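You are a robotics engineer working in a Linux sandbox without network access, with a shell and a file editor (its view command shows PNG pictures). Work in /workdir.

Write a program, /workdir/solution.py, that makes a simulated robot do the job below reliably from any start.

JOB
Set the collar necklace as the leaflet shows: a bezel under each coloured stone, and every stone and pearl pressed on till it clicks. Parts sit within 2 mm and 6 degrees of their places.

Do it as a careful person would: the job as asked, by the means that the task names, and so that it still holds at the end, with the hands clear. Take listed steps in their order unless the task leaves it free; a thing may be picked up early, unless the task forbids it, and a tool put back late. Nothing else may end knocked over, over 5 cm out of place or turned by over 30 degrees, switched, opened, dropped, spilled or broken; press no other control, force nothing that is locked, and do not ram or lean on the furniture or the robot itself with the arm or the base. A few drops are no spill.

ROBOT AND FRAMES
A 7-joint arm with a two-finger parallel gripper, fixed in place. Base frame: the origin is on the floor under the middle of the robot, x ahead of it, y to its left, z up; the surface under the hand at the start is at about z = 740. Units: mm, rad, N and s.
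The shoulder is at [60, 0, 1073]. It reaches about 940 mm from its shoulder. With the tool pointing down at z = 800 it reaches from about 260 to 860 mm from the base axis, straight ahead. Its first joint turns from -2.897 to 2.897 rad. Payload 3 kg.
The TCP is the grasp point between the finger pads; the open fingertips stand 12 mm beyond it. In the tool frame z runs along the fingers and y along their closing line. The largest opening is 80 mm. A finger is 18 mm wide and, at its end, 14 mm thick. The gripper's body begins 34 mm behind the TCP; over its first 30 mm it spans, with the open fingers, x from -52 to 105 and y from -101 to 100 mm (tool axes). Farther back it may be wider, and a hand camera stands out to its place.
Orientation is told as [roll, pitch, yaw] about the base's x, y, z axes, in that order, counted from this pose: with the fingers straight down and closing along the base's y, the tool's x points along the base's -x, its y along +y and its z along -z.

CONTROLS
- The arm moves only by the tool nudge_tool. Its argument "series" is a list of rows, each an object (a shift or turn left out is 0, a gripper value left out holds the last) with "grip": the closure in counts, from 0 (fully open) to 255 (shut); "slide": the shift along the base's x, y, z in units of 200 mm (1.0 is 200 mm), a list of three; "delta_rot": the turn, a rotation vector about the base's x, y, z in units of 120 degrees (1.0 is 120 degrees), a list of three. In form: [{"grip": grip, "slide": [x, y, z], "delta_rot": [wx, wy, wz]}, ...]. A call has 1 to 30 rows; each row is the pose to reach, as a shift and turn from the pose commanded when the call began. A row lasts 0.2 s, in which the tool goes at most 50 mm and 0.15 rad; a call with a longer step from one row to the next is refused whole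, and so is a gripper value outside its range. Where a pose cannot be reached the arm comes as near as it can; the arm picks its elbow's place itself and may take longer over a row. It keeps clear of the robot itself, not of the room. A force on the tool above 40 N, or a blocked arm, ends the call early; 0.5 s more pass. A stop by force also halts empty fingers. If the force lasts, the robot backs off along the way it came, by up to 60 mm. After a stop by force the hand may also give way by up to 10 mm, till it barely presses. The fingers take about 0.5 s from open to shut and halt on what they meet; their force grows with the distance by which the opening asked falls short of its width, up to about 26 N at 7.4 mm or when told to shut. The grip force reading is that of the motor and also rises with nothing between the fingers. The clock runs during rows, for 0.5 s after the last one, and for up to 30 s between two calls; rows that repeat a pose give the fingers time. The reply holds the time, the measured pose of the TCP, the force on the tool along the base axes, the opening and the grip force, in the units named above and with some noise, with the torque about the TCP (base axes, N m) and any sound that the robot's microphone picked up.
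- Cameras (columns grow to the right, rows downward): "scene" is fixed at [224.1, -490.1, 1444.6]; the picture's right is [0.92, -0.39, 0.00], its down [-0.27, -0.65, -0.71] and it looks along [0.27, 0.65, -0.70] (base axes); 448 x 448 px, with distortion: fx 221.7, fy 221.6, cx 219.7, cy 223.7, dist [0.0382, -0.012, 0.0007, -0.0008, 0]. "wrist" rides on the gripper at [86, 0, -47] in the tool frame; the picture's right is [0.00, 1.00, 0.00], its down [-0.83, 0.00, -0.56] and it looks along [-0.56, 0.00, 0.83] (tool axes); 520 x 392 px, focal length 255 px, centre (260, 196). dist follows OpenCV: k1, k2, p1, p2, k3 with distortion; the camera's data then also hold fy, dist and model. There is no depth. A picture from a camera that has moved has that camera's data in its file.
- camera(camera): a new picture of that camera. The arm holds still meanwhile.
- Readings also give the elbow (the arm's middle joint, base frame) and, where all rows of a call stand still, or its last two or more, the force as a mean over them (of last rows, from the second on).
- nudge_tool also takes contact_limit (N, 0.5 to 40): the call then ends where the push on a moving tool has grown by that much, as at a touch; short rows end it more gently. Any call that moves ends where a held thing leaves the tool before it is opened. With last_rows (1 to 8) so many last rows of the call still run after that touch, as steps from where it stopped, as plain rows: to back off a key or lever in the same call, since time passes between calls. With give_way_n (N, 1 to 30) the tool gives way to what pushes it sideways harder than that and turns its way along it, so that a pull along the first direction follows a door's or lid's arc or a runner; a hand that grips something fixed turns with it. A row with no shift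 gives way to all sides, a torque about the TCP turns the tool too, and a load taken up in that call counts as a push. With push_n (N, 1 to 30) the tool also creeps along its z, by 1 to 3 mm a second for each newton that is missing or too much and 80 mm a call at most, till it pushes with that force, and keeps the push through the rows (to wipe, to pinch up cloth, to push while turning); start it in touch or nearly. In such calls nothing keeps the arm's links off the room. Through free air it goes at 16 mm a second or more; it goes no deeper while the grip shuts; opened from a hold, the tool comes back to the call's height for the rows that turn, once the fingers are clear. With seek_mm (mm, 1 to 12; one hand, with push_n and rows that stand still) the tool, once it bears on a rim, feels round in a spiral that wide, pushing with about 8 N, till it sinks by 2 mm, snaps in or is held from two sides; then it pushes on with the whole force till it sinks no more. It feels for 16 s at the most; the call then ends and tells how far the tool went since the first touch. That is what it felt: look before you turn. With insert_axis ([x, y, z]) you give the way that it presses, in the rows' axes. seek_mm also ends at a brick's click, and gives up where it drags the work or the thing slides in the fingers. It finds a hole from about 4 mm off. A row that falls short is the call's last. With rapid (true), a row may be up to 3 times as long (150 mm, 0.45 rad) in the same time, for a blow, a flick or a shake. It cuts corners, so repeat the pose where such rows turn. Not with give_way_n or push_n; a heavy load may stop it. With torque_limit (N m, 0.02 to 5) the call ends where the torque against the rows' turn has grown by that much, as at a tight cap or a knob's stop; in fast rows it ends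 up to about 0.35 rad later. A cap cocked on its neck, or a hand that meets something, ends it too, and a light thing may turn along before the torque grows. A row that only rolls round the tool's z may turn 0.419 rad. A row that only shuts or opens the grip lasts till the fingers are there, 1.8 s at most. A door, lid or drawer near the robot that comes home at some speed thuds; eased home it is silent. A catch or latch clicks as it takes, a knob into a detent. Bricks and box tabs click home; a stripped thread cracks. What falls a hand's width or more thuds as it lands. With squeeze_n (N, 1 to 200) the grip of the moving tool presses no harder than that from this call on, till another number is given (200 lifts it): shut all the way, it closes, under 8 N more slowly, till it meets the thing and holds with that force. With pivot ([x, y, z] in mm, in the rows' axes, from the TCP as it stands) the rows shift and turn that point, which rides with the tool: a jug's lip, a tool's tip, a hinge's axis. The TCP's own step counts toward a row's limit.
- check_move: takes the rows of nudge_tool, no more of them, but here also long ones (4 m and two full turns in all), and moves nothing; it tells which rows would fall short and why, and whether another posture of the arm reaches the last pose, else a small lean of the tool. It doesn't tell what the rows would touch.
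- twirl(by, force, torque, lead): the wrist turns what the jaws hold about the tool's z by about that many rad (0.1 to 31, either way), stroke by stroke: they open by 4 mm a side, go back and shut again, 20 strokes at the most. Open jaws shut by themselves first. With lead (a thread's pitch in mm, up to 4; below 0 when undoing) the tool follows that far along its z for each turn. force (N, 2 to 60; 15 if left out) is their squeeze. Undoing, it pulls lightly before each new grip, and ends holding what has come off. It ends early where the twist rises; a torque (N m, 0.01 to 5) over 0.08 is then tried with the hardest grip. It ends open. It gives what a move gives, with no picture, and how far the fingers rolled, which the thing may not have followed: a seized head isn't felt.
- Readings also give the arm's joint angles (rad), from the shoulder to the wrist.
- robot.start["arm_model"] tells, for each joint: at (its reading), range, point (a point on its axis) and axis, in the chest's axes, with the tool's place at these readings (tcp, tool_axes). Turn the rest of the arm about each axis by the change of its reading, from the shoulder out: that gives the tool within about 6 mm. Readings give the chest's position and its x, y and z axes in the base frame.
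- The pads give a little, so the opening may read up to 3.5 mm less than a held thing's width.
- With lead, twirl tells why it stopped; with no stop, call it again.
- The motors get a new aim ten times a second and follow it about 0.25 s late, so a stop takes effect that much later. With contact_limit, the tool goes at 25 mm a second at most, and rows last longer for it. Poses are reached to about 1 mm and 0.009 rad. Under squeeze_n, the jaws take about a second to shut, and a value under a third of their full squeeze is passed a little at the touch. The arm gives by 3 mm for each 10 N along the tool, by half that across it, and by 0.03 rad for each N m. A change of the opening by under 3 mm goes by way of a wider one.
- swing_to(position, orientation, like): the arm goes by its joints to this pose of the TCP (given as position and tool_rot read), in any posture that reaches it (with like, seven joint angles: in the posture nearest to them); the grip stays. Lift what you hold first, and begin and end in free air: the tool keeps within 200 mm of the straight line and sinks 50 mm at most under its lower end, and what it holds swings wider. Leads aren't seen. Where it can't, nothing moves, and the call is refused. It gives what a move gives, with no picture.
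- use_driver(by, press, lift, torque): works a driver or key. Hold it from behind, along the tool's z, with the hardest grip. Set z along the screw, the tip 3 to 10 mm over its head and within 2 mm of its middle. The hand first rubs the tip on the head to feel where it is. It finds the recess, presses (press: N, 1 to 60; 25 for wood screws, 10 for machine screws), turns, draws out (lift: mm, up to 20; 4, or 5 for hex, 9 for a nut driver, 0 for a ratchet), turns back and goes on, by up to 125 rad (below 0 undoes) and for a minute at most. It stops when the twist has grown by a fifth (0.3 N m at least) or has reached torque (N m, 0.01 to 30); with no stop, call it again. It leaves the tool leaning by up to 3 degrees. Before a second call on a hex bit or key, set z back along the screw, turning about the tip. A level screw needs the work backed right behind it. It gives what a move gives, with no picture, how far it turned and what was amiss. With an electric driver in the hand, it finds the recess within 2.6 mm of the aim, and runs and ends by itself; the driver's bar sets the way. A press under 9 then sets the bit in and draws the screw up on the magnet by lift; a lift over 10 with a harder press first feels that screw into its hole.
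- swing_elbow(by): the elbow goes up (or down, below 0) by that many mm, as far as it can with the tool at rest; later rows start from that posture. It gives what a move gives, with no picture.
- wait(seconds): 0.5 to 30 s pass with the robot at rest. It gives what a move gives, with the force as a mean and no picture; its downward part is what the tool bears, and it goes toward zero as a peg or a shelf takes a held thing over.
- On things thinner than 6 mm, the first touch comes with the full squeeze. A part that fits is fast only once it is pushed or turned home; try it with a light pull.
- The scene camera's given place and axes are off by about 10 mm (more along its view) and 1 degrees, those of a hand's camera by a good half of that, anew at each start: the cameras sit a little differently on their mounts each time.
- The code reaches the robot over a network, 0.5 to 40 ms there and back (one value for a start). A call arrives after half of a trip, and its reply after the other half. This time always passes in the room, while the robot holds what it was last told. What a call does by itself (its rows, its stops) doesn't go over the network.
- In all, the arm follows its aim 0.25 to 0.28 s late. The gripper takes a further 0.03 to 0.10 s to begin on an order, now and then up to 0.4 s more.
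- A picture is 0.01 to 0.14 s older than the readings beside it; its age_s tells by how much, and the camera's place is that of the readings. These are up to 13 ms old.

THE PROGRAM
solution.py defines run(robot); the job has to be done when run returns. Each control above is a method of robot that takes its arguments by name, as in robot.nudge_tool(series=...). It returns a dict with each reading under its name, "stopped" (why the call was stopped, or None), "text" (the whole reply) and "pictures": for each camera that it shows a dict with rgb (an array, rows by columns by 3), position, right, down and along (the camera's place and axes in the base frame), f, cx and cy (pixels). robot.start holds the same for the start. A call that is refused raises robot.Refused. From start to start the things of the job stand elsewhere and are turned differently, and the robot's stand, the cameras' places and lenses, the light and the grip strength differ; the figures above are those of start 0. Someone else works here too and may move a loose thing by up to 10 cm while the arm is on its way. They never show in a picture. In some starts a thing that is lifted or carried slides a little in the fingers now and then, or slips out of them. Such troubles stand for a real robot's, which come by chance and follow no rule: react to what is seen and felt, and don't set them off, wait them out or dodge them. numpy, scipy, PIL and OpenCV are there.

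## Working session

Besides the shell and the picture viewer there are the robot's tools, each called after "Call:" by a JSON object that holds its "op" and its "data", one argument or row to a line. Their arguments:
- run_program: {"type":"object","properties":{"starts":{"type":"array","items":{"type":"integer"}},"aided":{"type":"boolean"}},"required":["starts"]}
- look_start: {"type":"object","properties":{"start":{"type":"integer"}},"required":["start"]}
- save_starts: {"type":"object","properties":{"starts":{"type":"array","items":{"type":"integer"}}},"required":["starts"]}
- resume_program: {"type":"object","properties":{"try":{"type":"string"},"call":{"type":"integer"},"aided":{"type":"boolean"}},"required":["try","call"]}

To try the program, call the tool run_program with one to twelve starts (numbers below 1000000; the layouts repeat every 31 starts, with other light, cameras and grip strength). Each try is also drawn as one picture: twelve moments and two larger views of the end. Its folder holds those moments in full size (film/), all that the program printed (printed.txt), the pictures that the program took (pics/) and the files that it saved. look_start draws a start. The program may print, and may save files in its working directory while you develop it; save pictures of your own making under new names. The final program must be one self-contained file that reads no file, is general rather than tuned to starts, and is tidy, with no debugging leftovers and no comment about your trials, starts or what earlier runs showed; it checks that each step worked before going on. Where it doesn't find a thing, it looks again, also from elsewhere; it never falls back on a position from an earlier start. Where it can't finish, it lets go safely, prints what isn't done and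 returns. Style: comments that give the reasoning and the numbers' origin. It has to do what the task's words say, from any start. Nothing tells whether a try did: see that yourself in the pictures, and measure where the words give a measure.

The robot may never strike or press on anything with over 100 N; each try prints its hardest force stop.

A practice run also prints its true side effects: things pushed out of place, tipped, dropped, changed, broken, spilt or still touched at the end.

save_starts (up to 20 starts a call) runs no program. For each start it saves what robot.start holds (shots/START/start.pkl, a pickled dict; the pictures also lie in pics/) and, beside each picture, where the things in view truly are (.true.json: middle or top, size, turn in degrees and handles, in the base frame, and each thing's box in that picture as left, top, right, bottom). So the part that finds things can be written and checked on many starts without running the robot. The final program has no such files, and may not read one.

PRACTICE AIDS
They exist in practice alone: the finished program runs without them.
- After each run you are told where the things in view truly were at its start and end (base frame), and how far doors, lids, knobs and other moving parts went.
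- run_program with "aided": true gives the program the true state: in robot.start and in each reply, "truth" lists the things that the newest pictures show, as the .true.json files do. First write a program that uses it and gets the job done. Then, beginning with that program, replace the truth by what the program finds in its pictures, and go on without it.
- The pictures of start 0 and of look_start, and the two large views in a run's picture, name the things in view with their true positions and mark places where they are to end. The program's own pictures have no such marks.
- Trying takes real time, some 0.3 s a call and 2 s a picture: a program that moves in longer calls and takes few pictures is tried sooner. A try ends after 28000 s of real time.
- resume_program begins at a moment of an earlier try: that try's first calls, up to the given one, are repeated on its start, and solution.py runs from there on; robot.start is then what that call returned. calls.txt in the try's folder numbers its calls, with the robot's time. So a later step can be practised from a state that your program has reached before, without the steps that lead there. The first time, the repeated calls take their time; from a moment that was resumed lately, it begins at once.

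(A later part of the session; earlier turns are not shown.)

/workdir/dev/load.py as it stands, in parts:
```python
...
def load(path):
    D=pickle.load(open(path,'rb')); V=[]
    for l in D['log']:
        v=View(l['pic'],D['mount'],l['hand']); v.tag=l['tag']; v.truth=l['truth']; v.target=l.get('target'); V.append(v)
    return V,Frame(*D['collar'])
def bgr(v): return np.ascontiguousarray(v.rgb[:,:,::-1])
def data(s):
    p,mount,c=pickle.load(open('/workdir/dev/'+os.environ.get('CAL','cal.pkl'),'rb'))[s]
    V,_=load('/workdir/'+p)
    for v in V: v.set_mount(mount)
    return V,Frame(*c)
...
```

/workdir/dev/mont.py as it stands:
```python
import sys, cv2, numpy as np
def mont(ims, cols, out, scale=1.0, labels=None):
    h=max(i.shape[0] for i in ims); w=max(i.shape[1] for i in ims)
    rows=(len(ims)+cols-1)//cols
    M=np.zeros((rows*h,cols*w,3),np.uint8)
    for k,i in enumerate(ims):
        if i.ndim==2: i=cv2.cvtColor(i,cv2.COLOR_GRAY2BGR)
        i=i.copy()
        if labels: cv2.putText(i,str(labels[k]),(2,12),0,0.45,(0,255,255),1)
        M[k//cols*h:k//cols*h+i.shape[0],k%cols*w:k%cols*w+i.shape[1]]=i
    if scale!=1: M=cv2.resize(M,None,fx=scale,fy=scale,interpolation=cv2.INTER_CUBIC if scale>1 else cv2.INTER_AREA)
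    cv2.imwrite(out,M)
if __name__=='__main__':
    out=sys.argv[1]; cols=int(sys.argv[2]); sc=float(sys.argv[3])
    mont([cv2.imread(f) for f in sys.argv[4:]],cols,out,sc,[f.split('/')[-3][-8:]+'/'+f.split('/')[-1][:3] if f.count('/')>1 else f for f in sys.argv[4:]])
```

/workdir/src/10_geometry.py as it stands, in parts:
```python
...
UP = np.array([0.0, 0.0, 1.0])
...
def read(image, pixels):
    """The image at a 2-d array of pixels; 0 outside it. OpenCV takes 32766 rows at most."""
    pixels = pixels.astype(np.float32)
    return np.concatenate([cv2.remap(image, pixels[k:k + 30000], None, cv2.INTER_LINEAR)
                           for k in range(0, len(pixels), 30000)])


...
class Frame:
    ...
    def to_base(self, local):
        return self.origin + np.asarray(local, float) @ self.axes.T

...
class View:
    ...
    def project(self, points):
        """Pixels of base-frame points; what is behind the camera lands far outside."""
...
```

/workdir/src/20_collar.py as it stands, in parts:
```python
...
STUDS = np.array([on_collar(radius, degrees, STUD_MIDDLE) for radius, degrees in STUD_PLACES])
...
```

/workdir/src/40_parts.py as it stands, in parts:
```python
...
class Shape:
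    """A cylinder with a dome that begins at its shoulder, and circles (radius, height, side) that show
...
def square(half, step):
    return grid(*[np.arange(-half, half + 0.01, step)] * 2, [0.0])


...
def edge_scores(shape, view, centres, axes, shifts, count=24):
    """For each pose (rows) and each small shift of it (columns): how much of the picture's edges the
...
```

```bash
cd /workdir && cat src/50_arm.py src/55_routes.py src/60_grips.py
```

```text
# ---------------------------------------------------------------------------------------------
# The arm
# ---------------------------------------------------------------------------------------------

CAMERA_AT = np.array([86.0, 0.0, -47.0])
CAMERA_SLANT = 34.2 * DEG
ROW_SHIFT, ROW_TURN, CALL_ROWS = 48.0, 0.144, 30


class Pose:
    def __init__(self, position, yaw, lean=0.0):
        self.position, self.yaw, self.lean = np.array(position, float), float(yaw), float(lean)
        self.axes = tool_axes(yaw, lean)

    def shifted(self, shift):
        return Pose(self.position + shift, self.yaw, self.lean)

    def at_height(self, z):
        return self.shifted((z - self.position[2]) * UP)

    def steps_to(self, goal, step=ROW_SHIFT):
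        """Evenly spaced poses up to the goal, each within one row's limits of the one before."""
        shift, yaw, lean = goal.position - self.position, goal.yaw - self.yaw, goal.lean - self.lean
        n = int(np.ceil(max(np.linalg.norm(shift) / step, np.hypot(yaw, lean) / ROW_TURN, 1e-6)))
        return [Pose(self.position + shift * t, self.yaw + yaw * t, self.lean + lean * t)
                for t in np.arange(1, n + 1) / n]


def camera_pose(target, distance, slant, yaw, lean=0.0):
    """The pose whose camera sees the target from that distance, along a ray slanting toward yaw."""
    eye = target - distance * (heading(yaw) * np.sin(slant) - UP * np.cos(slant))
    return Pose(eye - tool_axes(yaw, lean) @ CAMERA_AT, yaw, lean)


class Arm:
    """Rows count from the commanded pose, which no reading tells, so it is tracked here."""

    def __init__(self, robot):
        self.robot, self.reading = robot, robot.start
        self.mount = np.zeros(6)
        self.counts, self.clicks = 0, 0
        self.aim_axes = self.axes
        self.aim = Pose(self.position, robot.start["tool_rot"][2])
        joints = robot.start["arm_model"]["point"]
        self.shoulder = np.array(robot.start["chest position"]) + joints[0]

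    @property
    def position(self):
        return np.array(self.reading["position"], float)

    @property
    def axes(self):
        return Rotation.from_euler("xyz", self.reading["tool_rot"]).as_matrix() @ tool_axes(0, 0)

    @property
    def opening(self):
        return self.reading["grip_width"]

    def bearing(self, position):
        return np.arctan2(position[..., 1] - self.shoulder[1], position[..., 0] - self.shoulder[0])

    def stretch(self, position, axes):
        """From shoulder to wrist. The wrist is 207 mm up the tool and 88 mm across it, toward the
        shoulder; upper arm and forearm together are 719 mm long (all from the arm model)."""
        z = axes[..., 2]
        line = position - 207 * z - self.shoulder
        along = (line * z).sum(-1)
        return np.hypot(along, np.linalg.norm(line - along[..., None] * z, axis=-1) - 88)

    def wrist_allows(self, position, yaw):
        """The last joint allows -2.08 to 3.65 rad from the bearing; a margin is left for the elbow."""
        turn = yaw - self.bearing(position)
        return (turn > -1.85) & (turn < 3.4)

    def reaches(self, position, yaw, lean, stretch=705):
        length = self.stretch(position, tool_axes(yaw, lean))
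        return (length < stretch) & (length > 215) & self.wrist_allows(position, yaw)

    def move(self, *goals, step=ROW_SHIFT, opening=None, rest=0, **options):
        """Sets the opening in a row of its own, goes straight through the goals and rests for so many
        rows; False if the robot stopped on the way."""
        poses = [self.aim]
        for goal in goals:
            poses += poses[-1].steps_to(goal, step)
        poses += [poses[-1]] * rest
        if opening is None:
            del poses[0]
        else:
            self.counts = int(np.clip(round(255 * (1 - opening / 80)), 0, 255))
        while poses:
            # A rotation vector wraps at half a turn, so a call turns by less.
            n = next((k for k, pose in enumerate(poses) if k == CALL_ROWS or abs(pose.yaw - self.aim.yaw) > 2.8),
                     len(poses))
            if not self.call(poses[:n], options):
                return False
            poses = poses[n:]
        return True

    def call(self, poses, options):
        rows = [{"grip": self.counts,
                 "slide": ((pose.position - self.aim.position) / 200).tolist(),
                 "delta_rot": (Rotation.from_matrix(pose.axes @ self.aim_axes.T).as_rotvec() / (120 * DEG)).tolist()}
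                for pose in poses]
        start = self.aim
        self.reading = self.robot.nudge_tool(series=rows, **options)
        self.clicks += "snap" in str(self.reading.get("heard"))
        stopped = self.reading["stopped"]
        if not stopped:
            self.aim, self.aim_axes = poses[-1], poses[-1].axes
        elif "on the row's line" in stopped:
            way = [start] + poses
            fine = [pose for a, b in zip(way, way[1:]) for pose in [a] + a.steps_to(b, 0.2)]
            self.aim = min(fine, key=lambda pose: np.linalg.norm(pose.position - self.position)
                           + 20 * np.linalg.norm(pose.axes - self.axes))
            self.aim_axes = self.aim.axes
        else:
            self.aim_axes = self.axes
            y, z = self.aim_axes[:, 1], self.aim_axes[:, 2]
            yaw = start.yaw + wrap(np.arctan2(-y[0], y[1]) - start.yaw)
            self.aim = Pose(self.position, yaw, np.arcsin(z @ heading(yaw)))
        return not stopped

    def trim(self, position, within):
        """The arm lands up to 3 mm off its aim, but its readings are true to 0.1 mm."""
        for _ in range(3):
            error = (position - self.position) * [1, 1, 0]
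            if np.linalg.norm(error) < within or not self.move(self.aim.shifted(error)):
                break

    def look(self):
        picture = self.robot.camera(camera="wrist")["pictures"]["wrist"]
        return View(picture, self.mount, (self.position, self.axes, self.opening))


def hand_is_clear(room, positions, axes, opening, reach=0.0):
    """For each pose: do the hand, the fingers and a part that reaches so far past the fingertips
    pass over the map, with 12 mm to spare sideways for the corners that the arm cuts?"""
    fingers = np.vstack(both_fingers(FINGER, opening) + [[[x, 0, TIP + reach] for x in (-14, 0, 14)]])
    return room.clearance(positions, axes, np.vstack([HAND_BODY, fingers]), 12) > 4


def plan_route(arm, room, goal, opening, reach=0.0):
    """Waypoints to the goal, or None. The lowest way that is clear comes first, so that a part that
    slips has little height to fall; then ways that are higher or drawn back from the leaflet."""
    def drawn_back(pose, z, back):
        return pose.at_height(max(z, pose.position[2])).shifted(-back * room.collar.axes[:, 0])

    def clear(way):
        poses = [pose for a, b in zip(way, way[1:]) for pose in a.steps_to(b, 12)]
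        positions, axes = np.array([p.position for p in poses]), np.array([p.axes for p in poses])
        # Straight up from the start and straight down to the goal is the caller's to check.
        upright = [np.linalg.norm((positions - end.position)[:, :2], axis=1) < 0.5 for end in (way[0], way[-1])]
        alike = [np.abs(axes - end.axes).max((1, 2)) < 1e-6 for end in (way[0], way[-1])]
        exempt = (upright[0] & alike[0]) | (upright[1] & alike[1])
        stretch = arm.stretch(positions, axes)
        return (exempt | hand_is_clear(room, positions, axes, opening, reach) & (stretch < 717) & (stretch > 200)).all()

    start, bench = arm.aim, room.collar.origin[2]
    for back_start, back_goal in ((0, 0), (60, 0), (0, 60), (60, 60), (130, 130), (220, 220)):
        for height in (0, 45, 60, 75, 95, 130, 180):
            z = bench + height
            way = [start, drawn_back(start, z, 0), drawn_back(start, z, back_start),
                   drawn_back(goal, z, back_goal), drawn_back(goal, z, 0), goal]
            way = [start] + [b for a, b in zip(way, way[1:])
                             if np.abs(b.position - a.position).max() > 0.01 or np.abs(b.axes - a.axes).max() > 1e-6]
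            if len(way) == 1 or clear(way):
                return way[1:]
    return None


def viewpoints(arm, room, target, distance, slant, yaws, yaw_weight):
    """Poses that see the target about as asked, toward one of the yaws, and are reached and clear;
    the nearest to the wish first."""
    options = grid(np.arange(-120, 181, 15), np.arange(-20, 31, 10), np.arange(-5, 65, 5), [1, 1.25, 1.6])
    yaw, leans, slants = room.collar.yaw + options[:, 0] * DEG, options[:, 1] * DEG, options[:, 2] * DEG
    axes = tool_axes(yaw, leans)
    eyes = target - distance * options[:, 3:] * (heading(yaw) * np.sin(slants)[:, None] - UP * np.cos(slants)[:, None])
    positions = eyes - axes @ CAMERA_AT
    # The picture ends 37 degrees above the camera's axis, and the fingers begin 17 degrees below it.
    off_axis = slants - leans - CAMERA_SLANT
    good = np.flatnonzero(arm.reaches(positions, yaw, leans) & (off_axis > -25 * DEG) & (off_axis < 13 * DEG))
    good = good[hand_is_clear(room, positions[good] - 8 * UP, axes[good], 80)]
    cost = (np.abs(slants - slant) + yaw_weight * np.abs(wrap(yaw[:, None] - yaws)).min(1) + 0.5 * np.abs(leans)
            + 0.05 * np.abs(yaw - arm.aim.yaw) + options[:, 3] + 2 * ~room.in_sight(eyes, target + 4 * UP))
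    return [Pose(positions[k], yaw[k], leans[k]) for k in good[np.argsort(cost[good])][:12]]


# ---------------------------------------------------------------------------------------------
# Grips
# ---------------------------------------------------------------------------------------------

# With the fingertips on the bench, the gripper's body touches it just beyond the first lean and the
# camera just beyond the second.
LEAN_BACK, LEAN_FORWARD = -44 * DEG, 21 * DEG
# A part that is held within this of the tool's axis can go straight on to its stud.
TRUE_ENOUGH = 8 * DEG


class Hold:
    """A part in the hand: its centre and its axis in the tool's axes, and its width between the pads."""

    def __init__(self, kind, offset, axis, width):
        self.kind, self.shape, self.offset, self.axis, self.width = kind, KINDS[kind][0], offset, axis, width
        self.upright_lean = np.arctan2(-axis[0], -axis[2])
        self.past_tips = offset[2] + self.shape.extent(axis[2]) - TIP
        grip_error = self.past_tips - self.shape.grip
        self.is_true = (-axis[2] > np.cos(TRUE_ENOUGH) and abs(axis[1]) < 0.09 and abs(offset[0]) < 5
                        and -1.5 < grip_error < self.shape.shoulder - self.shape.grip - 3)

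    def position_for(self, foot, axes):
        """Where the TCP is when the part's lowest point is at the height of foot and its centre over it."""
        return foot + self.shape.extent(-(axes @ self.axis)[..., 2:]) * UP - axes @ self.offset


def swept_fingers(width, opening):
    """Points about 3 mm apart on the fingers' ends and sides, from the part's width out to the opening."""
    points = []
    for z in (TIP, 8, 4, 0, -6, -14, -24, -34):
        wide, thick = (np.interp(-z, -FINGER[::4, 2], FINGER[3::4, k]) for k in (0, 1))
        layer = spread((-wide, wide, 7), ((width - opening) / 2, thick, 7), [z])
        points.append(layer if z == TIP else layer[(np.abs(layer[:, 0]) == wide) | (layer[:, 1] == thick)])
    return np.vstack(both_fingers(np.vstack(points), opening))


def room_to_work(room, positions, axes, width, opening):
    """For each pose: how far it must be raised to clear the map, and a cost for how tight it then is."""
    fingers = swept_fingers(width, opening)
    gaps = [room.clearance(positions, axes, fingers, margin) for margin in (1, 3, 6)]
    lift = np.maximum(np.maximum(1.0 - gaps[0], 3.0 - room.clearance(positions, axes, HAND_BODY, 12)), 0)
    return lift, 14 * (gaps[1] + lift < 0.5) + 4 * (gaps[2] + lift < 0.5)


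def plan_grasp(arm, room, part, failed_yaws):
    """The best (pose, opening, width) to take the part, or None. Best is to hold it along its axis.
    Next best is a hold from which it can be set down as nearly upright as may be. Costs are in
    degrees of tilt left over, or what is worth as much."""
    shape, lying = part.shape, abs(part.axis[2]) < 0.6
    yaws = arm.aim.yaw + np.arange(-240, 241, 15) * DEG
    if abs(part.axis[2]) < 0.995:
        yaws = np.r_[yaws, np.arctan2(part.axis[1], part.axis[0]) + np.arange(-4, 6) * np.pi / 2]
    plans = []
    for yaw in yaws[arm.wrist_allows(part.centre, yaws)]:
        # Level pads can take a part by its wall or, when it lies on its side, by its ends.
        skew = abs(part.axis @ heading(yaw + np.pi / 2))
        by_ends = skew > 0.97
        if skew > (0.17 if lying else 0.5) and not by_ends:
            continue
        along = np.arctan2(-part.axis @ heading(yaw), part.axis[2])
        leans = np.r_[np.linspace(LEAN_BACK, LEAN_FORWARD, 9), np.array([0, 26, 31]) * DEG, np.clip(along, -0.6, 0.6)]
        leans, across = grid(leans, [-6, -3, 0, 3, 6]).T
        axes, to_upright = tool_axes(yaw, leans), wrap(leans - along)
        aligned = np.abs(to_upright) < TRUE_ENOUGH
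        depth = np.where(aligned, TIP + shape.grip - shape.height / 2, TIP - 6)
        positions = part.centre - axes[..., 0] * across[:, None] - axes[..., 2] * depth[:, None]
        width = shape.extent(skew) + shape.extent(-skew)
        for gap, price in ((4.0, 0), (2.2, 10)):
            lift, tight = room_to_work(room, positions, axes, width, width + 2 * gap)
            raised = positions + lift[:, None] * UP
            # How much of the line where a pad meets the wall is on the pad.
            line = part.centre + np.outer(np.linspace(0, shape.shoulder, 12) - shape.height / 2, part.axis)
            x, _, z = np.moveaxis((line - raised[:, None]) @ axes, -1, 0)
            bite = (np.clip((TIP - z) / 2, 0, 1) * np.clip((9 - np.abs(x)) / 2, 0, 1)).mean(1) * shape.shoulder
            left_over = np.maximum(np.maximum(to_upright - LEAN_FORWARD, LEAN_BACK - to_upright), 0) / DEG
            cost = (price + tight + 3 * np.maximum(5.5 - bite, 0) + 1.5 * np.abs(across) + 0.1 * np.abs(leans) / DEG
                    + (150 if by_ends else left_over + 60 * skew + 0.2 * np.abs(to_upright) / DEG)
                    + 25 * ~(aligned & (skew < 0.09) & (lift < 1.5) & (np.abs(across) < 5))
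                    + 3 * abs(yaw - arm.aim.yaw) + 2 * abs(yaw - room.collar.yaw)
                    + sum(40 * (abs(np.sin(yaw - failed)) < 0.35) for failed in failed_yaws))
            for k in np.flatnonzero((bite > 1.8) & arm.reaches(raised, yaw, leans)):
                plans.append((cost[k], raised[k], yaw, leans[k], width + 2 * gap, width))
    if not plans:
        return None
    _, position, yaw, lean, opening, width = min(plans, key=lambda plan: plan[0])
    return Pose(position, yaw, lean), opening, width


def plan_release(arm, room, hold, foot, leans, drop):
    """The best (cost, pose) to let the held part go at foot, from no more than drop mm over it, or None."""
    yaws, leans = grid(arm.aim.yaw + np.arange(-240, 241, 10) * DEG, leans).T
    axes = tool_axes(yaws, leans)
    positions = hold.position_for(foot, axes)
    lift, tight = room_to_work(room, positions, axes, hold.width, hold.width + 5)
    positions += lift[:, None] * UP
    cost = (np.abs(wrap(leans - hold.upright_lean)) / DEG + 6 * lift + tight
            + 3 * np.abs(yaws - arm.aim.yaw) + 2 * np.abs(yaws - room.collar.yaw))
    good = np.flatnonzero((lift <= drop) & arm.reaches(positions, yaws, leans))
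    if not len(good):
        return None
    k = good[cost[good].argmin()]
    return cost[k], Pose(positions[k], yaws[k], leans[k])


def free_spots(arm, room, near):
    """Level places beside the block, well inside the bench and the arm's reach, the nearest first."""
    sideways = np.arange(190, 451, 15)
    spots = room.collar.to_base(grid(np.arange(FRONT_EDGE + 90, 40, 15), np.r_[-sideways, sideways], [0]))
    spots[:, 2] = room.under(spots)
    around = spots[:, None] + 18 * cone(UP, 90, 12)
    level = np.maximum(room.under(around, 14).max(1), spots[:, 2]) == room.under(around, -14).min(1)
    reached = arm.reaches(spots + 14 * UP, arm.bearing(spots), 0, 670) & (np.hypot(*spots[:, :2].T) > 380)
    spots = spots[level & reached]
    return spots[np.argsort(np.linalg.norm(spots - near, axis=1))]


def fit_held(view, hold):
    """(Hold, score) as the view shows it between the pads. One view can't tell a slide across the pads
    from one along them, so all of it is taken as across."""
    position, axes, _ = view.hand
    best = hold.offset, hold.axis
    for half, step, turns in ((12, 0.4, np.arange(-30, 31, 3)), (0.6, 0.1, np.arange(-3, 3.1, 1))):
        part_axes = Rotation.from_rotvec(np.outer(turns * DEG, [0, 1, 0])).apply(best[1])
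        shifts = grid(np.arange(-half, half + 0.01, step), [-0.4, 0, 0.4], [0])
        scores = edge_scores(hold.shape, view, np.tile(position + axes @ best[0], (len(turns), 1)),
                             part_axes @ axes.T, shifts @ axes.T, 32)
        scores -= 0.1 * np.linalg.norm(part_axes - hold.axis, axis=1, keepdims=True)
        a, s = np.unravel_index(scores.argmax(), scores.shape)
        best = best[0] + shifts[s] * [1, 0, 0], part_axes[a]
    return Hold(hold.kind, *best, hold.width), float(scores.max())
```

```bash
cd /workdir && cat dev/collect.py dev/load.py dev/recal.py dev/plan.py dev/fit1.py
```

```text
import pickle, time
def run(robot):
    arm=Arm(robot); log=[]; t0=time.time()
    def look(tag):
        r=robot.camera(camera='wrist'); v=View(r['pictures']['wrist'],arm.mount,(arm.position,arm.axes,arm.opening))
        log.append(dict(tag=tag,pic=r['pictures']['wrist'],hand=v.hand,truth=r['truth'])); return v
    cands=[match_collar(View(p)) for p in robot.start['pictures'].values()]
    collar=None
    for k in range(5):
        cands.sort(key=lambda c:-c[0]); sc,F=cands.pop(0)
        mid=F.to_base([-60,0,26]); yaw=float(arm.bearing(mid))
        P=camera_pose(mid,390,20*DEG,yaw,-15*DEG); P=P.at_height(max(P.position[2],1040))
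        r=np.linalg.norm(P.position[:2]); P=P.shifted(np.r_[P.position[:2]*(np.clip(r,330,520)/r-1),0])
        arm.move(P); v=look('high'); sc2,F2=match_collar(v); ss,F3=match_studs(v,F2)
        print('cand',round(sc,2),F.origin,round(sc2,2),F2.origin,'studs',round(ss,3),F3.origin.round(),F3.yaw/DEG)
        if ss>0.08: collar=F3; break
        cands.append((sc2,F2))
    S=[(v,find_studs(v,collar,4))]
    arm.mount,collar,e=adjust(S,collar,arm.mount); pass
    for dy,d,sl,lean in((0,230,15,-20),(-60,200,15,-20),(-60,190,42,10),(0,175,35,0),(60,190,42,10),(60,200,15,-20)):
        arm.move(camera_pose(collar.to_base([-70,0,28]),d,sl*DEG,collar.yaw+dy*DEG,lean*DEG)); v=look('cal')
        S.append((v,find_studs(v,collar,6)))
        arm.mount,collar,e=adjust(S,collar,arm.mount); pass
    Y=collar.yaw; print([len(f) for _,f in S],arm.mount[:3].round(1),collar.origin.round(2),round(collar.yaw/DEG,2),round(e,2))
    arm.move(Pose(collar.to_base([-40,0,250]),Y,12*DEG)); lv=look('leaflet')
    L,sc=find_leaflet([S[1][0],S[4][0],lv],collar); print('leaflet',L.to_base([98,0,0]).round(),round(L.yaw/DEG,1),round(sc,2),collar.to_local(L.origin).round(),[(t['centre'],t['yaw']+90) for l in log for t in l['truth'] if t['name']=='leaflet'][:1])
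    room=fixed_things(collar,[],L).widened(12)
    def see(target,d,sl,yaw,tag):
        for P in viewpoints(arm,room,target,d,sl*DEG,yaw):
            w=plan_route(arm,room,P,80)
            if w is not None:
                if not arm.move(*w): print('STOP',arm.reading['stopped'])
                return look(tag)
        print('no view',target)
    B=[]
    for side in (1,-1):
        vs=[see(collar.to_base([u,vv*side,0]),320,sl,Y,'survey') for u,vv,sl in ((0,380,20),(-60,250,10))[::-side]]
        b,sc=find_board(vs,collar,side); B.append(b); print('board',collar.to_local(b.origin).round(1),round((b.yaw-Y)/DEG,1),round(sc,2))
    parts={}
    for l in log:
        for t in l['truth']:
            if 'snap' in t['name'] or 'bezel' in t['name']: parts[tuple(t['centre'])]=t
    todo=sorted(parts.values(),key=lambda t:collar.to_local(t['centre'])[1]); print(len(todo),'parts')
    H=fixed_things(collar,B,L)
    for t in todo: H.add_disc(np.array(t['centre']),15,t['foot_top_z'][1]-740)
    room=H.widened(12)
    for k,t in enumerate(todo):
        if t['tilt']==0 and 'pearl' not in t['name'] and k%2: continue
        c=np.array(t['centre'])
        for tag,d,sl in (('A',150,12),('B',135,42)):
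            if see(c,d,sl,Y,tag): log[-1]['target']=t
    pickle.dump(dict(log=log,mount=arm.mount,collar=np.r_[collar.origin,collar.yaw],frames=[np.r_[f.origin,f.yaw] for f in B+[L]]),open('data.pkl','wb'))
    print('wall',time.time()-t0)
import os,pickle,glob,time,sys
sys.path.insert(0,'/workdir/dev')
from mont import mont
for _f in sorted(glob.glob('/workdir/src/*.py')): exec(compile(open(_f).read(),_f,'exec'))
np.set_printoptions(suppress=True,linewidth=170)
def load(path):
    D=pickle.load(open(path,'rb')); V=[]
    for l in D['log']:
        v=View(l['pic'],D['mount'],l['hand']); v.tag=l['tag']; v.truth=l['truth']; v.target=l.get('target'); V.append(v)
    return V,Frame(*D['collar'])
def bgr(v): return np.ascontiguousarray(v.rgb[:,:,::-1])
def data(s):
    p,mount,c=pickle.load(open('/workdir/dev/'+os.environ.get('CAL','cal.pkl'),'rb'))[s]
    V,_=load('/workdir/'+p)
    for v in V: v.set_mount(mount)
    return V,Frame(*c)
STARTS=(0,1,2,3,4,5,6,7,8,9,12,14,15)
def true_parts(V):
    P={}
    for v in V:
        for t in v.truth:
            if 'snap' in t['name'] or 'bezel' in t['name']: P[tuple(t['centre'])]=t
    return list(P.values())
exec(open('dev/load.py').read())
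paths={s:f'runs/009_start{s}/data.pkl' for s in (0,1,2,4,5,6,7,8,9,12,14,15)}; paths[3]='runs/008_start3/data.pkl'
out={}
for s,p in sorted(paths.items()):
    V,C=load(p); mount=np.zeros(6); S=[]; t0=time.time()
    vs=[v for v in V if v.tag=='high'][-1:]+[v for v in V if v.tag=='cal']
    vs[0].set_mount(mount); collar=match_collar(vs[0])[1]; scs=[]
    for v in vs:
        v.set_mount(mount); sc,F=match_studs(v,collar); scs.append(round(sc,2))
        if not S: collar=F
        S.append((v,find_studs(v,F,4))); mount,collar,e=adjust(S,collar,mount)
    n1=[len(f) for _,f in S]
    S=[(v,find_studs(v,collar,3)) for v in vs[1:]]; mount,collar,e=adjust(S,collar,mount,740,0.01)
    print(s,scs,n1,[len(f) for _,f in S],mount[:3].round(1),(mount[3:]/DEG).round(2),collar.origin.round(2),round(collar.yaw/DEG,2),round(e,2),round(time.time()-t0,1))
    out[s]=(p,mount,np.r_[collar.origin,collar.yaw])
pickle.dump(out,open('dev/cal.pkl','wb'))
exec(open('dev/fit1.py').read().split("if __name__")[0])
class R: pass
for s in STARTS:
    V,C=data(s); G=ground_of(s,C); r=R(); r.start=pickle.load(open(f'shots/{s}/start.pkl','rb')); arm=Arm(r); arm.aim=Pose([0,0,0],C.yaw)
    K={'bezel':'gold bezel','large bezel':'large gold bezel','snap stone':'teal stone','large snap stone':'red stone','snap pearl':'pearl'}
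    parts=[]
    for t in true_parts(V):
        c=np.array(t['centre']); p=None
        if t['tilt']:
            vs=[v for v in V if v.target and v.target['centre']==t['centre']]
            if vs: p=identify(vs,c,3,G)
        parts.append(p or Part(K[t['name']],np.r_[c[:2],max(740,t['foot_top_z'][0])]))
    t0=time.time(); n=0
    for p in parts:
        room=G.with_parts([q for q in parts if q is not p]); pl=plan_grasp(arm,room,p,[])
        if pl is None: print(s,p.kind,C.to_local(p.centre).round(),round(p.tilt/DEG),'NO PLAN'); continue
        P,op,w=pl; h=Hold(p.kind,(p.centre-P.position)@P.axes,p.axis@P.axes,w)
        if h.is_true and p.tilt<.1 and op-w>7: n+=1; continue
        o=''
        if not h.is_true:
            sp=free_spots(arm,room,p.centre); rl=[plan_release(arm,room,h,f,np.clip([h.upright_lean],LEAN_BACK,.6 if abs(h.upright_lean)<.6 else LEAN_FORWARD),2.5) for f in sp[:12:3]]
            o=(len(sp),[x and round(x[0]) for x in rl])
        print(s,p.kind,C.to_local(p.centre).round(),'tilt',round(p.tilt/DEG),'yaw',round((P.yaw-C.yaw)/DEG),'lean',round(P.lean/DEG),'gap',round((op-w)/2,1),'off',h.offset.round(1),'need',round(h.upright_lean/DEG),'skew',h.axis[1].round(2),h.is_true,o)
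    print(s,'plain',n,round((time.time()-t0)/len(parts),2))
exec(open('dev/load.py').read())
rng=np.random.default_rng(0)
def ground_of(s,C):
    F=[Frame(*f) for f in pickle.load(open('dev/frames.pkl','rb'))[s]]; return fixed_things(C,F[:2],F[2])
TN={id(BEZEL):'bezel',id(LARGE_BEZEL):'large bezel',id(STONE):'snap stone',id(LARGE_STONE):'large snap stone',id(PEARL):'snap pearl'}
def pairs():
    out=[]
    for s in STARTS:
        V,C=data(s)
        for k,v in enumerate(V):
            if v.tag=='A' and v.target and k+1<len(V) and V[k+1].tag=='B':
                t=v.target
                if not any(q['centre']==t['centre'] for w in V[k:k+2] for q in w.truth): continue
                vs=V[k:k+2]
                sh={'bezel':BEZEL,'large bezel':LARGE_BEZEL,'snap stone':STONE,'large snap stone':LARGE_STONE,'snap pearl':PEARL}[t['name']]
                out.append((s,t,sh,vs,C))
    return out
def up_fit(sh,vs,c,free_z=False):
    for half,step in ((1.5,0.3),(0.3,0.1)):
        G=square(half,step,np.arange(-half,half+.01,step) if free_z else [0])
        sc=np.mean([edge_scores(sh,v,c[None],UP[None],G)[0] for v in vs],0); c=c+G[sc.argmax()]
    return c,sc.max()
if __name__=='__main__':
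    P=pairs(); print(len(P))
    for sh in SHAPES:
        Q=[p for p in P if p[2] is sh and p[1]['tilt']==0]
        E=[]
        for s,t,_,vs,C in Q:
            c0=np.array(t['centre'],float); c0[2]=t['foot_top_z'][0]+sh.height/2
            c,sc=up_fit(sh,vs,c0,True); E.append(np.r_[(c-c0)@C.axes,sc])
        E=np.array(E); print(sh.name,len(Q),E.mean(0).round(2),E.std(0).round(2),E[:,3].min().round(2))
    v=P[3][3][1]; e=v.edges; cv2.imwrite('view/a.png',cv2.resize(np.hstack([bgr(v),cv2.cvtColor((np.linalg.norm(e,axis=2)*255).astype(np.uint8),8)]),None,fx=1.5,fy=1.5))
    for s in (0,):
        V,C=data(s); print({(t['name'],tuple(t['size']),tuple(C.to_local(t['centre']).round(1))) for v in V for t in v.truth if t['name'] in('setting block','bead board')})
```

View /workdir/start0/pics/000_scene.png

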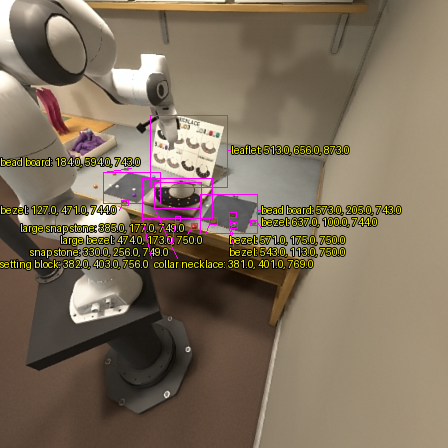

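```bash
cd /workdir && ls runs runs/009_start0 && cat dev/mont.py dev/surv.py && python3 -c "
exec(open('dev/load.py').read())
V,C=data(0)
print([v.tag for v in V])
for t in V[1].truth[:12]: print(t)
print(set(t['name'] for v in V for t in v.truth))
"; head -30 runs/009_start0/calls.txt
```

```text
runs:
002_start1
003_start0
004_start0
005_start0
006_start0
007_start0
007_start1
008_start3
008_start6
009_start0
009_start1
009_start12
009_start14
009_start15
009_start2
009_start4
009_start5
009_start6
009_start7
009_start8
009_start9

runs/009_start0:
calls.txt
data.pkl
film
film.png
pics
printed.txt
solution.py
import sys, cv2, numpy as np
def mont(ims, cols, out, scale=1.0, labels=None):
    h=max(i.shape[0] for i in ims); w=max(i.shape[1] for i in ims)
    rows=(len(ims)+cols-1)//cols
    M=np.zeros((rows*h,cols*w,3),np.uint8)
    for k,i in enumerate(ims):
        if i.ndim==2: i=cv2.cvtColor(i,cv2.COLOR_GRAY2BGR)
        i=i.copy()
        if labels: cv2.putText(i,str(labels[k]),(2,12),0,0.45,(0,255,255),1)
        M[k//cols*h:k//cols*h+i.shape[0],k%cols*w:k%cols*w+i.shape[1]]=i
    if scale!=1: M=cv2.resize(M,None,fx=scale,fy=scale,interpolation=cv2.INTER_CUBIC if scale>1 else cv2.INTER_AREA)
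    cv2.imwrite(out,M)
if __name__=='__main__':
    out=sys.argv[1]; cols=int(sys.argv[2]); sc=float(sys.argv[3])
    mont([cv2.imread(f) for f in sys.argv[4:]],cols,out,sc,[f.split('/')[-3][-8:]+'/'+f.split('/')[-1][:3] if f.count('/')>1 else f for f in sys.argv[4:]])
exec(open('dev/fit1.py').read().split("if __name__")[0])
ims=[];lab=[]
for s in STARTS:
    V,C=data(s); G=ground_of(s,C); T=true_parts(V); t0=time.time(); vs=[v for v in V if v.tag in('survey',)]
    pl=likely_places(vs,G,(-215,200,135,560))+likely_places(vs,G,(-215,200,-560,-135))
    pl=[(sc,c) for sc,c in pl if G.under(c)<750]; t1=time.time()
    tr=[];fa=[];F=[]
    def crop(c,l):
        v=min([v for v in vs if v.sees(c,10)] or vs,key=lambda v:np.linalg.norm(v.eye-c))
        ims.append(cv2.resize(cv2.getRectSubPix(bgr(v),(50,50),tuple(map(float,v.project(c)))),None,fx=3,fy=3,interpolation=cv2.INTER_CUBIC)); lab.append(l)
    for sc,c in pl:
        p=identify(vs,c,6,G)
        if p is None: continue
        d=[np.hypot(*(p.centre-t['centre'])[:2]) for t in T]; t=T[np.argmin(d)]
        if min(d)<10:
            tr.append(round(p.score,2)); F.append(id(t))
            if TN[id(p.shape)]!=t['name'] or p.score<.3: crop(p.centre,f"{s} T {p.score:.2f} {p.kind}")
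        else:
            fa.append(round(p.score,2))
            if p.score>.15: crop(p.centre,f"{s} F {p.score:.2f} {p.kind}")
    for t in T:
        if id(t) not in F and any(v.sees(np.array(t['centre']),20) for v in vs): crop(np.array(t['centre']),f"{s} miss {t['name']}")
    print(s,len(tr),'true',sorted(tr)[:4],'false',len(fa),sorted(fa)[::-1][:6],round(t1-t0,1),round(time.time()-t1,1))
mont(ims,10,'view/a.png',1,lab)
['high', 'cal', 'cal', 'cal', 'cal', 'cal', 'cal', 'leaflet', 'survey', 'survey', 'survey', 'survey', 'A', 'B', 'A', 'B', 'A', 'B', 'A', 'B', 'A', 'B', 'A', 'B', 'A', 'B', 'A', 'B', 'A', 'B', 'A', 'B']
{'name': 'bezel', 'centre': [637.0, 100.0, 744.0], 'size': [28.0, 27.0, 8.0], 'yaw': 79.0, 'tilt': 0, 'foot_top_z': [740.0, 747.0]}
{'name': 'bezel', 'centre': [571.0, 175.0, 750.0], 'size': [28.0, 27.0, 8.0], 'yaw': 33.0, 'tilt': 0, 'foot_top_z': [746.0, 753.0]}
{'name': 'large bezel', 'centre': [474.0, 173.0, 750.0], 'size': [34.0, 32.0, 8.0], 'yaw': 26.0, 'tilt': 0, 'foot_top_z': [746.0, 753.0]}
{'name': 'bezel', 'centre': [642.0, 290.0, 748.0], 'size': [28.0, 27.0, 8.0], 'yaw': 47.0, 'tilt': 20, 'foot_top_z': [740.0, 757.0]}
{'name': 'bezel', 'centre': [127.0, 471.0, 744.0], 'size': [28.0, 27.0, 8.0], 'yaw': 114.0, 'tilt': 0, 'foot_top_z': [740.0, 747.0]}
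{'name': 'bezel', 'centre': [543.0, 113.0, 750.0], 'size': [28.0, 27.0, 8.0], 'yaw': 51.0, 'tilt': 0, 'foot_top_z': [746.0, 753.0]}
{'name': 'snap stone', 'centre': [179.0, 500.0, 755.0], 'size': [20.0, 19.0, 17.0], 'yaw': -109.0, 'tilt': 0, 'foot_top_z': [746.0, 763.0]}
{'name': 'snap stone', 'centre': [302.0, 619.0, 755.0], 'size': [20.0, 19.0, 17.0], 'yaw': -64.0, 'tilt': 0, 'foot_top_z': [746.0, 763.0]}
{'name': 'large snap stone', 'centre': [385.0, 177.0, 749.0], 'size': [26.0, 25.0, 18.0], 'yaw': 15.0, 'tilt': 0, 'foot_top_z': [740.0, 758.0]}
{'name': 'snap stone', 'centre': [330.0, 256.0, 749.0], 'size': [20.0, 19.0, 17.0], 'yaw': -107.0, 'tilt': 0, 'foot_top_z': [740.0, 757.0]}
{'name': 'snap pearl', 'centre': [487.0, 279.0, 748.0], 'size': [15.0, 14.0, 13.0], 'yaw': -26.0, 'tilt': 19, 'foot_top_z': [739.0, 758.0]}
{'name': 'snap pearl', 'centre': [186.0, 545.0, 753.0], 'size': [15.0, 14.0, 13.0], 'yaw': 121.0, 'tilt': 0, 'foot_top_z': [746.0, 759.0]}
{'large snap stone', 'snap pearl', 'collar necklace', 'white carton back bottom flap', 'snap stone', 'bezel', 'bead board', 'club t-shirt', 'leaflet', 'white carton front bottom flap', 'order tray', 'setting block', 'large bezel', 'white carton left bottom flap', 'washing basket'}
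1 4.0 s nudge_tool
2 4.0 s camera
3 6.7 s nudge_tool
4 6.7 s camera
5 9.1 s nudge_tool
6 9.1 s camera
7 10.5 s nudge_tool
8 10.5 s camera
9 12.7 s nudge_tool
10 12.8 s camera
11 15.0 s nudge_tool
12 15.0 s camera
13 16.6 s nudge_tool
14 16.6 s camera
15 19.0 s nudge_tool
16 19.1 s camera
17 22.7 s nudge_tool
18 22.7 s camera
19 23.9 s nudge_tool
20 23.9 s camera
21 28.1 s nudge_tool
22 28.1 s camera
23 29.4 s nudge_tool
24 29.4 s camera
25 31.5 s nudge_tool
26 31.5 s camera
27 32.6 s nudge_tool
28 32.6 s camera
29 33.8 s nudge_tool
30 33.8 s camera
```

```bash
cd /workdir && python3 -c "
exec(open('dev/load.py').read())
V,C=data(7)
mont([bgr(v) for v in V[:14] if v.tag in ('leaflet','survey','A','B')][:6]+[bgr(V[1]),bgr(V[4]),bgr(V[13])],3,'view/a.png',1)
"; cat runs/009_start7/printed.txt; cat runs/006_start0/printed.txt | cut -c1-400 | head -40
```

```text
cand 0.8 [380. 390. 740.] 0.81 [372. 390. 740.] studs 0.214 [375. 394. 740.] 45.0
[11, 11, 11, 11, 11, 11, 11] [-5.  -4.4 -1.9] [371.45 391.64 740.35] 45.17 0.17
leaflet [478. 620. 740.] 42.7 0.16 [139.  90.   0.] []
board [-30.5 270.    0. ] -3.0 0.43
board [ -23. -270.    0.] -2.2 0.38
18 parts
wall 182.88635444641113
down t 8.1 cmd [571.2 174.3 759. ] pos [570.7, 174.3, 758.9] rot [0.002, 0.0, 0.799] F [0.6, 0.1, 0.2] T [0.0, -0.01, 0.0] w 43.9 0.1 {}
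lifted t 10.5 cmd [571.2 174.3 829. ] pos [568.7, 175.0, 829.4] rot [0.0, 0.005, 0.799] F [-0.1, 0.4, -0.8] T [-0.01, 0.02, -0.05] w 27.2 26.4 {}
   TRUE bezel [569.0, 175.0, 821.0] 0 33.0 [817.0, 824.0]
STOP stopped in row 5: the force on the tool changed by as much as was asked; the commanded pose now lies on the row's line, as far along as the tool got
bezel 0.0 t 17.8 off [-0.3 -0.6] z 778.6 F [-0.1, -0.5, -0.3] w 27.2  stopped in row 5: the force on the tool changed by as much as was asked; the commanded pose now lies on the row's line, as far along as the tool got
bezel 0.5 t 20.0 off [ 0.7 -0.4] z 778.3 F [0.9, 1.4, 1.7] w 27.1  
STOP stopped in row 5: the force on the tool changed by as much as was asked; the commanded pose now lies on the row's line, as far along as the tool got
bezel 1.0 t 22.4 off [ 1.1 -2. ] z 780.5 F [-0.5, 0.4, 0.7] w 27.1  stopped in row 5: the force on the tool changed by as much as was asked; the commanded pose now lies on the row's line, as far along as the tool got
STOP stopped in row 5: the force on the tool changed by as much as was asked; the commanded pose now lies on the row's line, as far along as the tool got
bezel 1.5 t 25.0 off [-1.3 -1.5] z 778.9 F [1.5, 2.5, -1.4] w 27.1  stopped in row 5: the force on the tool changed by as much as was asked; the commanded pose now lies on the row's line, as far along as the tool got
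STOP stopped in row 5: the force on the tool changed by as much as was asked; the commanded pose now lies on the row's line, as far along as the tool got
bezel 2.0 t 27.3 off [6.5 1.7] z 782.7 F [-0.4, 0.5, 0.1] w 27.1  stopped in row 5: the force on the tool changed by as much as was asked; the commanded pose now lies on the row's line, as far along as the tool got
STOP stopped in row 4: the force on the tool changed by as much as was asked; the commanded pose now lies on the row's line, as far along as the tool got
bezel 2.5 t 29.4 off [2.2 1.6] z 784.9 F [-0.1, 0.8, 0.5] w 27.1  stopped in row 4: the force on the tool changed by as much as was asked; the commanded pose now lies on the row's line, as far along as the tool got
STOP stopped in row 5: the force on the tool changed by as much as was asked; the commanded pose now lies on the row's line, as far along as the tool got
bezel 3.0 t 31.8 off [2.  1.5] z 781.2 F [-0.6, -0.1, -0.2] w 27.1  stopped in row 5: the force on the tool changed by as much as was asked; the commanded pose now lies on the row's line, as far along as the tool got
STOP stopped in row 4: the force on the tool changed by as much as was asked; the commanded pose now lies on the row's line, as far along as the tool got
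bezel 4.0 t 33.7 off [4.4 1.6] z 786.3 F [1.1, -0.2, 0.3] w 27.1  stopped in row 4: the force on the tool changed by as much as was asked; the commanded pose now lies on the row's line, as far along as the tool got
seek t 41.9 off [-1.2 -3.5] z 778.3 F [0.9, 0.5, 0.4] w 27.1  stopped in row 3: it sank and bears again, or is held from two sides; the commanded pose is now the measured one
['chest position: [-0.1, 0.1, 1073.2]', 'chest axes: [[1.0, 0.0001, 0.0], [-0.0001, 1.0, 0.0], [0.0, 0.0, 1.0]]', 'stopped in row 3: it sank and bears again, or is held from two sides; the commanded pose is now the measured one']
   TRUE bezel [294.0, 423.0, 770.0] 0 92.0 [766.0, 774.0]
   TRUE bezel [294.0, 423.0, 770.0] 0 92.0 [766.0, 774.0]
down t 52.5 cmd [329.6 256.7 759.3] pos [329.3, 255.9, 758.9] rot [0.0, 0.0, 0.793] F [-0.2, 0.4, 0.3] T [0.0, -0.02, -0.03] w 35.9 0.1 {}
lifted t 55.0 cmd [329.6 256.7 829.3] pos [328.6, 258.8, 829.8] rot [0.0, 0.002, 0.793] F [0.4, 0.4, 0.4] T [0.03, -0.02, 0.0] w 18.4 25.8 {}
   TRUE snap stone [329.0, 259.0, 819.0] 0 -107.0 [811.0, 828.0]
STOP stopped in row 5: the force on the tool changed by as much as was asked; the commanded pose now lies on the row's line, as far along as the tool got
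stone 4.0 t 60.1 off [ 4.9 -2.2] z 793.0 F [-0.2, 0.1, 1.5] w 18.1  stopped in row 5: the force on the tool changed by as much as was asked; the commanded pose now lies on the row's line, as far along as the tool got
STOP stopped in row 5: the force on the tool changed by as much as was asked; the commanded pose now lies on the row's line, as far along as the tool got
stone 3.0 t 62.3 off [ 5.2 -0.1] z 793.2 F [-0.3, -0.1, 1.8] w 18.1  stopped in row 5: the force on the tool changed by as much as was asked; the commanded pose now lies on the row's line, as far along as the tool got
STOP stopped in row 4: the force on the tool changed by as much as was asked; the commanded pose now lies on the row's line, as far along as the tool got
stone 2.5 t 64.3 off [0.8 3.5] z 793.2 F [-0.5, -0.3, -0.4] w 18.1  stopped in row 4: the force on the tool changed by as much as was asked; the commanded pose now lies on the row's line, as far along as the tool got
STOP stopped in row 5: the force on the tool changed by as much as was asked; the commanded pose now lies on the row's line, as far along as the tool got
stone 2.0 t 66.9 off [ 2.1 -2.3] z 788.3 F [2.2, 0.5, 0.5] w 18.1  stopped in row 5: the force on the tool changed by as much as was asked; the commanded pose now lies on the row's line, as far along as the tool got
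STOP stopped in row 5: the force on the tool changed by as much as was asked; the commanded pose now lies on the row's line, as far along as the tool got
stone 1.5 t 69.1 off [-1.5  2.8] z 791.9 F [0.2, 0.3, 0.1] w 18.1  stopped in row 5: the force on the tool changed by as much as was asked; the commanded pose now lies on the row's line, as far along as the tool got
seek t 79.1 off [ -2.9 -12.3] z 786.9 F [0.2, 0.5, 0.8] w 18.0  stopped in row 3: it sank and bears again, or is held from two sides; the commanded pose is now the measured one
['chest position: [-0.1, -0.0, 1073.2]', 'chest axes: [[1.0, 0.0, 0.0], [0.0, 1.0, 0.0], [0.0, 0.0, 1.0]]', 'stopped in row 3: it sank and bears again, or is held from two sides; the commanded pose is now the measured one']
   TRUE snap stone [295.0, 421.0, 778.0] 1 -43.0 [769.0, 787.0]
pull t 80.2 off [ -3.5 -12.2] z 788.1 F [2.1, -0.3, -0.1] w 18.0  
pull t 81.4 off [ -3.3 -12.2] z 789.0 F [3.0, -0.5, -0.4] w 18.0  
```

View /workdir/view/a.png

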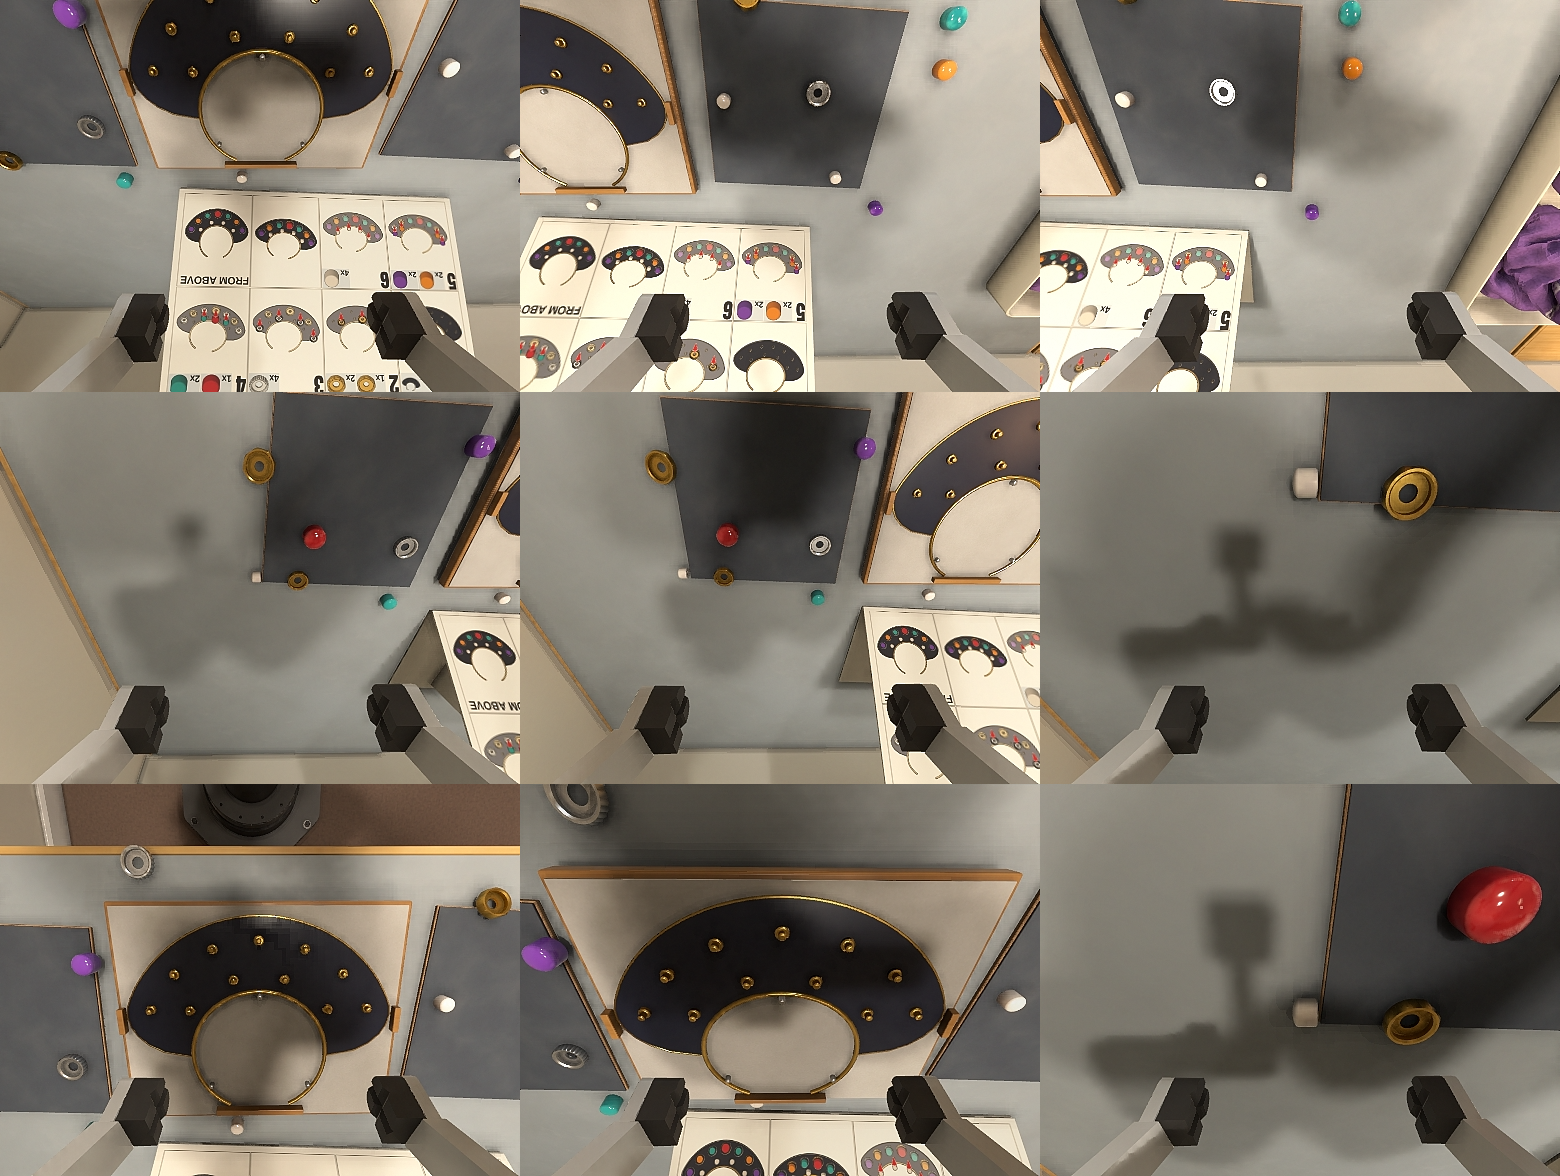

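```bash
cd /workdir && cat > dev/stud.py <<'E'
exec(open('dev/load.py').read())
D=[data(s) for s in (0,1,3,4,5,7,8)]
def sc(shape,z,half=0):
    out=[]
    for V,C in D:
        for v in V:
            if v.tag!='cal' or np.linalg.norm(v.eye-C.to_base([-70,0,28]))>195: continue
            S=square(half,0.1) if half else np.zeros((1,3))
            m=np.mean([edge_scores(shape,v,C.to_base(p*[1,1,0]+[0,0,z+shape.height/2])[None],UP[None],S)[0] for p in STUDS],0)
            out.append(np.r_[m.max(),S[m.argmax()][:2]])
    return np.array(out)
for r in (4.4,4.6,4.8,5.0):
    print('flange',r,[round(sc(Shape(r,h,h,0),26)[:,0].mean(),2) for h in (.6,1,1.4,1.8,2.2)])
for r in (1.8,2.1,2.4,2.7):
    print('post',r,[round(sc(Shape(r,h-1,h,0),27.6)[:,0].mean(),2) for h in (4,5,6,7,8)])
V,C=D[0]; v=V[4]; ims=[]
for k in (3,8,0):
    ims.append(cv2.resize(cv2.getRectSubPix(bgr(v),(36,36),tuple(map(float,v.project(C.to_base(STUDS[k]))))),None,fx=8,fy=8,interpolation=cv2.INTER_CUBIC))
L=sorted(glob.glob('runs/006_start0/shot_*.pkl')); print(L)
for f in L:
    d=pickle.load(open(f,'rb')); ims.append(cv2.resize(np.ascontiguousarray(d['pictures']['wrist']['rgb'][150:392,139:381,::-1]),(288,288),interpolation=cv2.INTER_CUBIC))
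mont(ims,5,'view/a.png')
E
python3 dev/stud.py
```

```text
flange 4.4 [np.float64(0.17), np.float64(0.23), np.float64(0.28), np.float64(0.3), np.float64(0.3)]
flange 4.6 [np.float64(0.15), np.float64(0.2), np.float64(0.25), np.float64(0.27), np.float64(0.28)]
flange 4.8 [np.float64(0.13), np.float64(0.17), np.float64(0.2), np.float64(0.22), np.float64(0.22)]
flange 5.0 [np.float64(0.09), np.float64(0.12), np.float64(0.14), np.float64(0.15), np.float64(0.15)]
post 1.8 [np.float64(-0.09), np.float64(0.11), np.float64(0.33), np.float64(0.32), np.float64(0.18)]
post 2.1 [np.float64(-0.09), np.float64(0.08), np.float64(0.33), np.float64(0.34), np.float64(0.16)]
post 2.4 [np.float64(-0.11), np.float64(0.03), np.float64(0.27), np.float64(0.29), np.float64(0.09)]
post 2.7 [np.float64(-0.1), np.float64(-0.0), np.float64(0.17), np.float64(0.17), np.float64(-0.01)]
['runs/006_start0/shot_000.pkl', 'runs/006_start0/shot_001.pkl', 'runs/006_start0/shot_002.pkl', 'runs/006_start0/shot_003.pkl', 'runs/006_start0/shot_004.pkl', 'runs/006_start0/shot_005.pkl', 'runs/006_start0/shot_006.pkl', 'runs/006_start0/shot_007.pkl', 'runs/006_start0/shot_008.pkl', 'runs/006_start0/shot_009.pkl', 'runs/006_start0/shot_010.pkl', 'runs/006_start0/shot_011.pkl', 'runs/006_start0/shot_012.pkl', 'runs/006_start0/shot_013.pkl', 'runs/006_start0/shot_014.pkl', 'runs/006_start0/shot_015.pkl', 'runs/006_start0/shot_016.pkl', 'runs/006_start0/shot_017.pkl', 'runs/006_start0/shot_018.pkl', 'runs/006_start0/shot_019.pkl', 'runs/006_start0/shot_020.pkl']
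```

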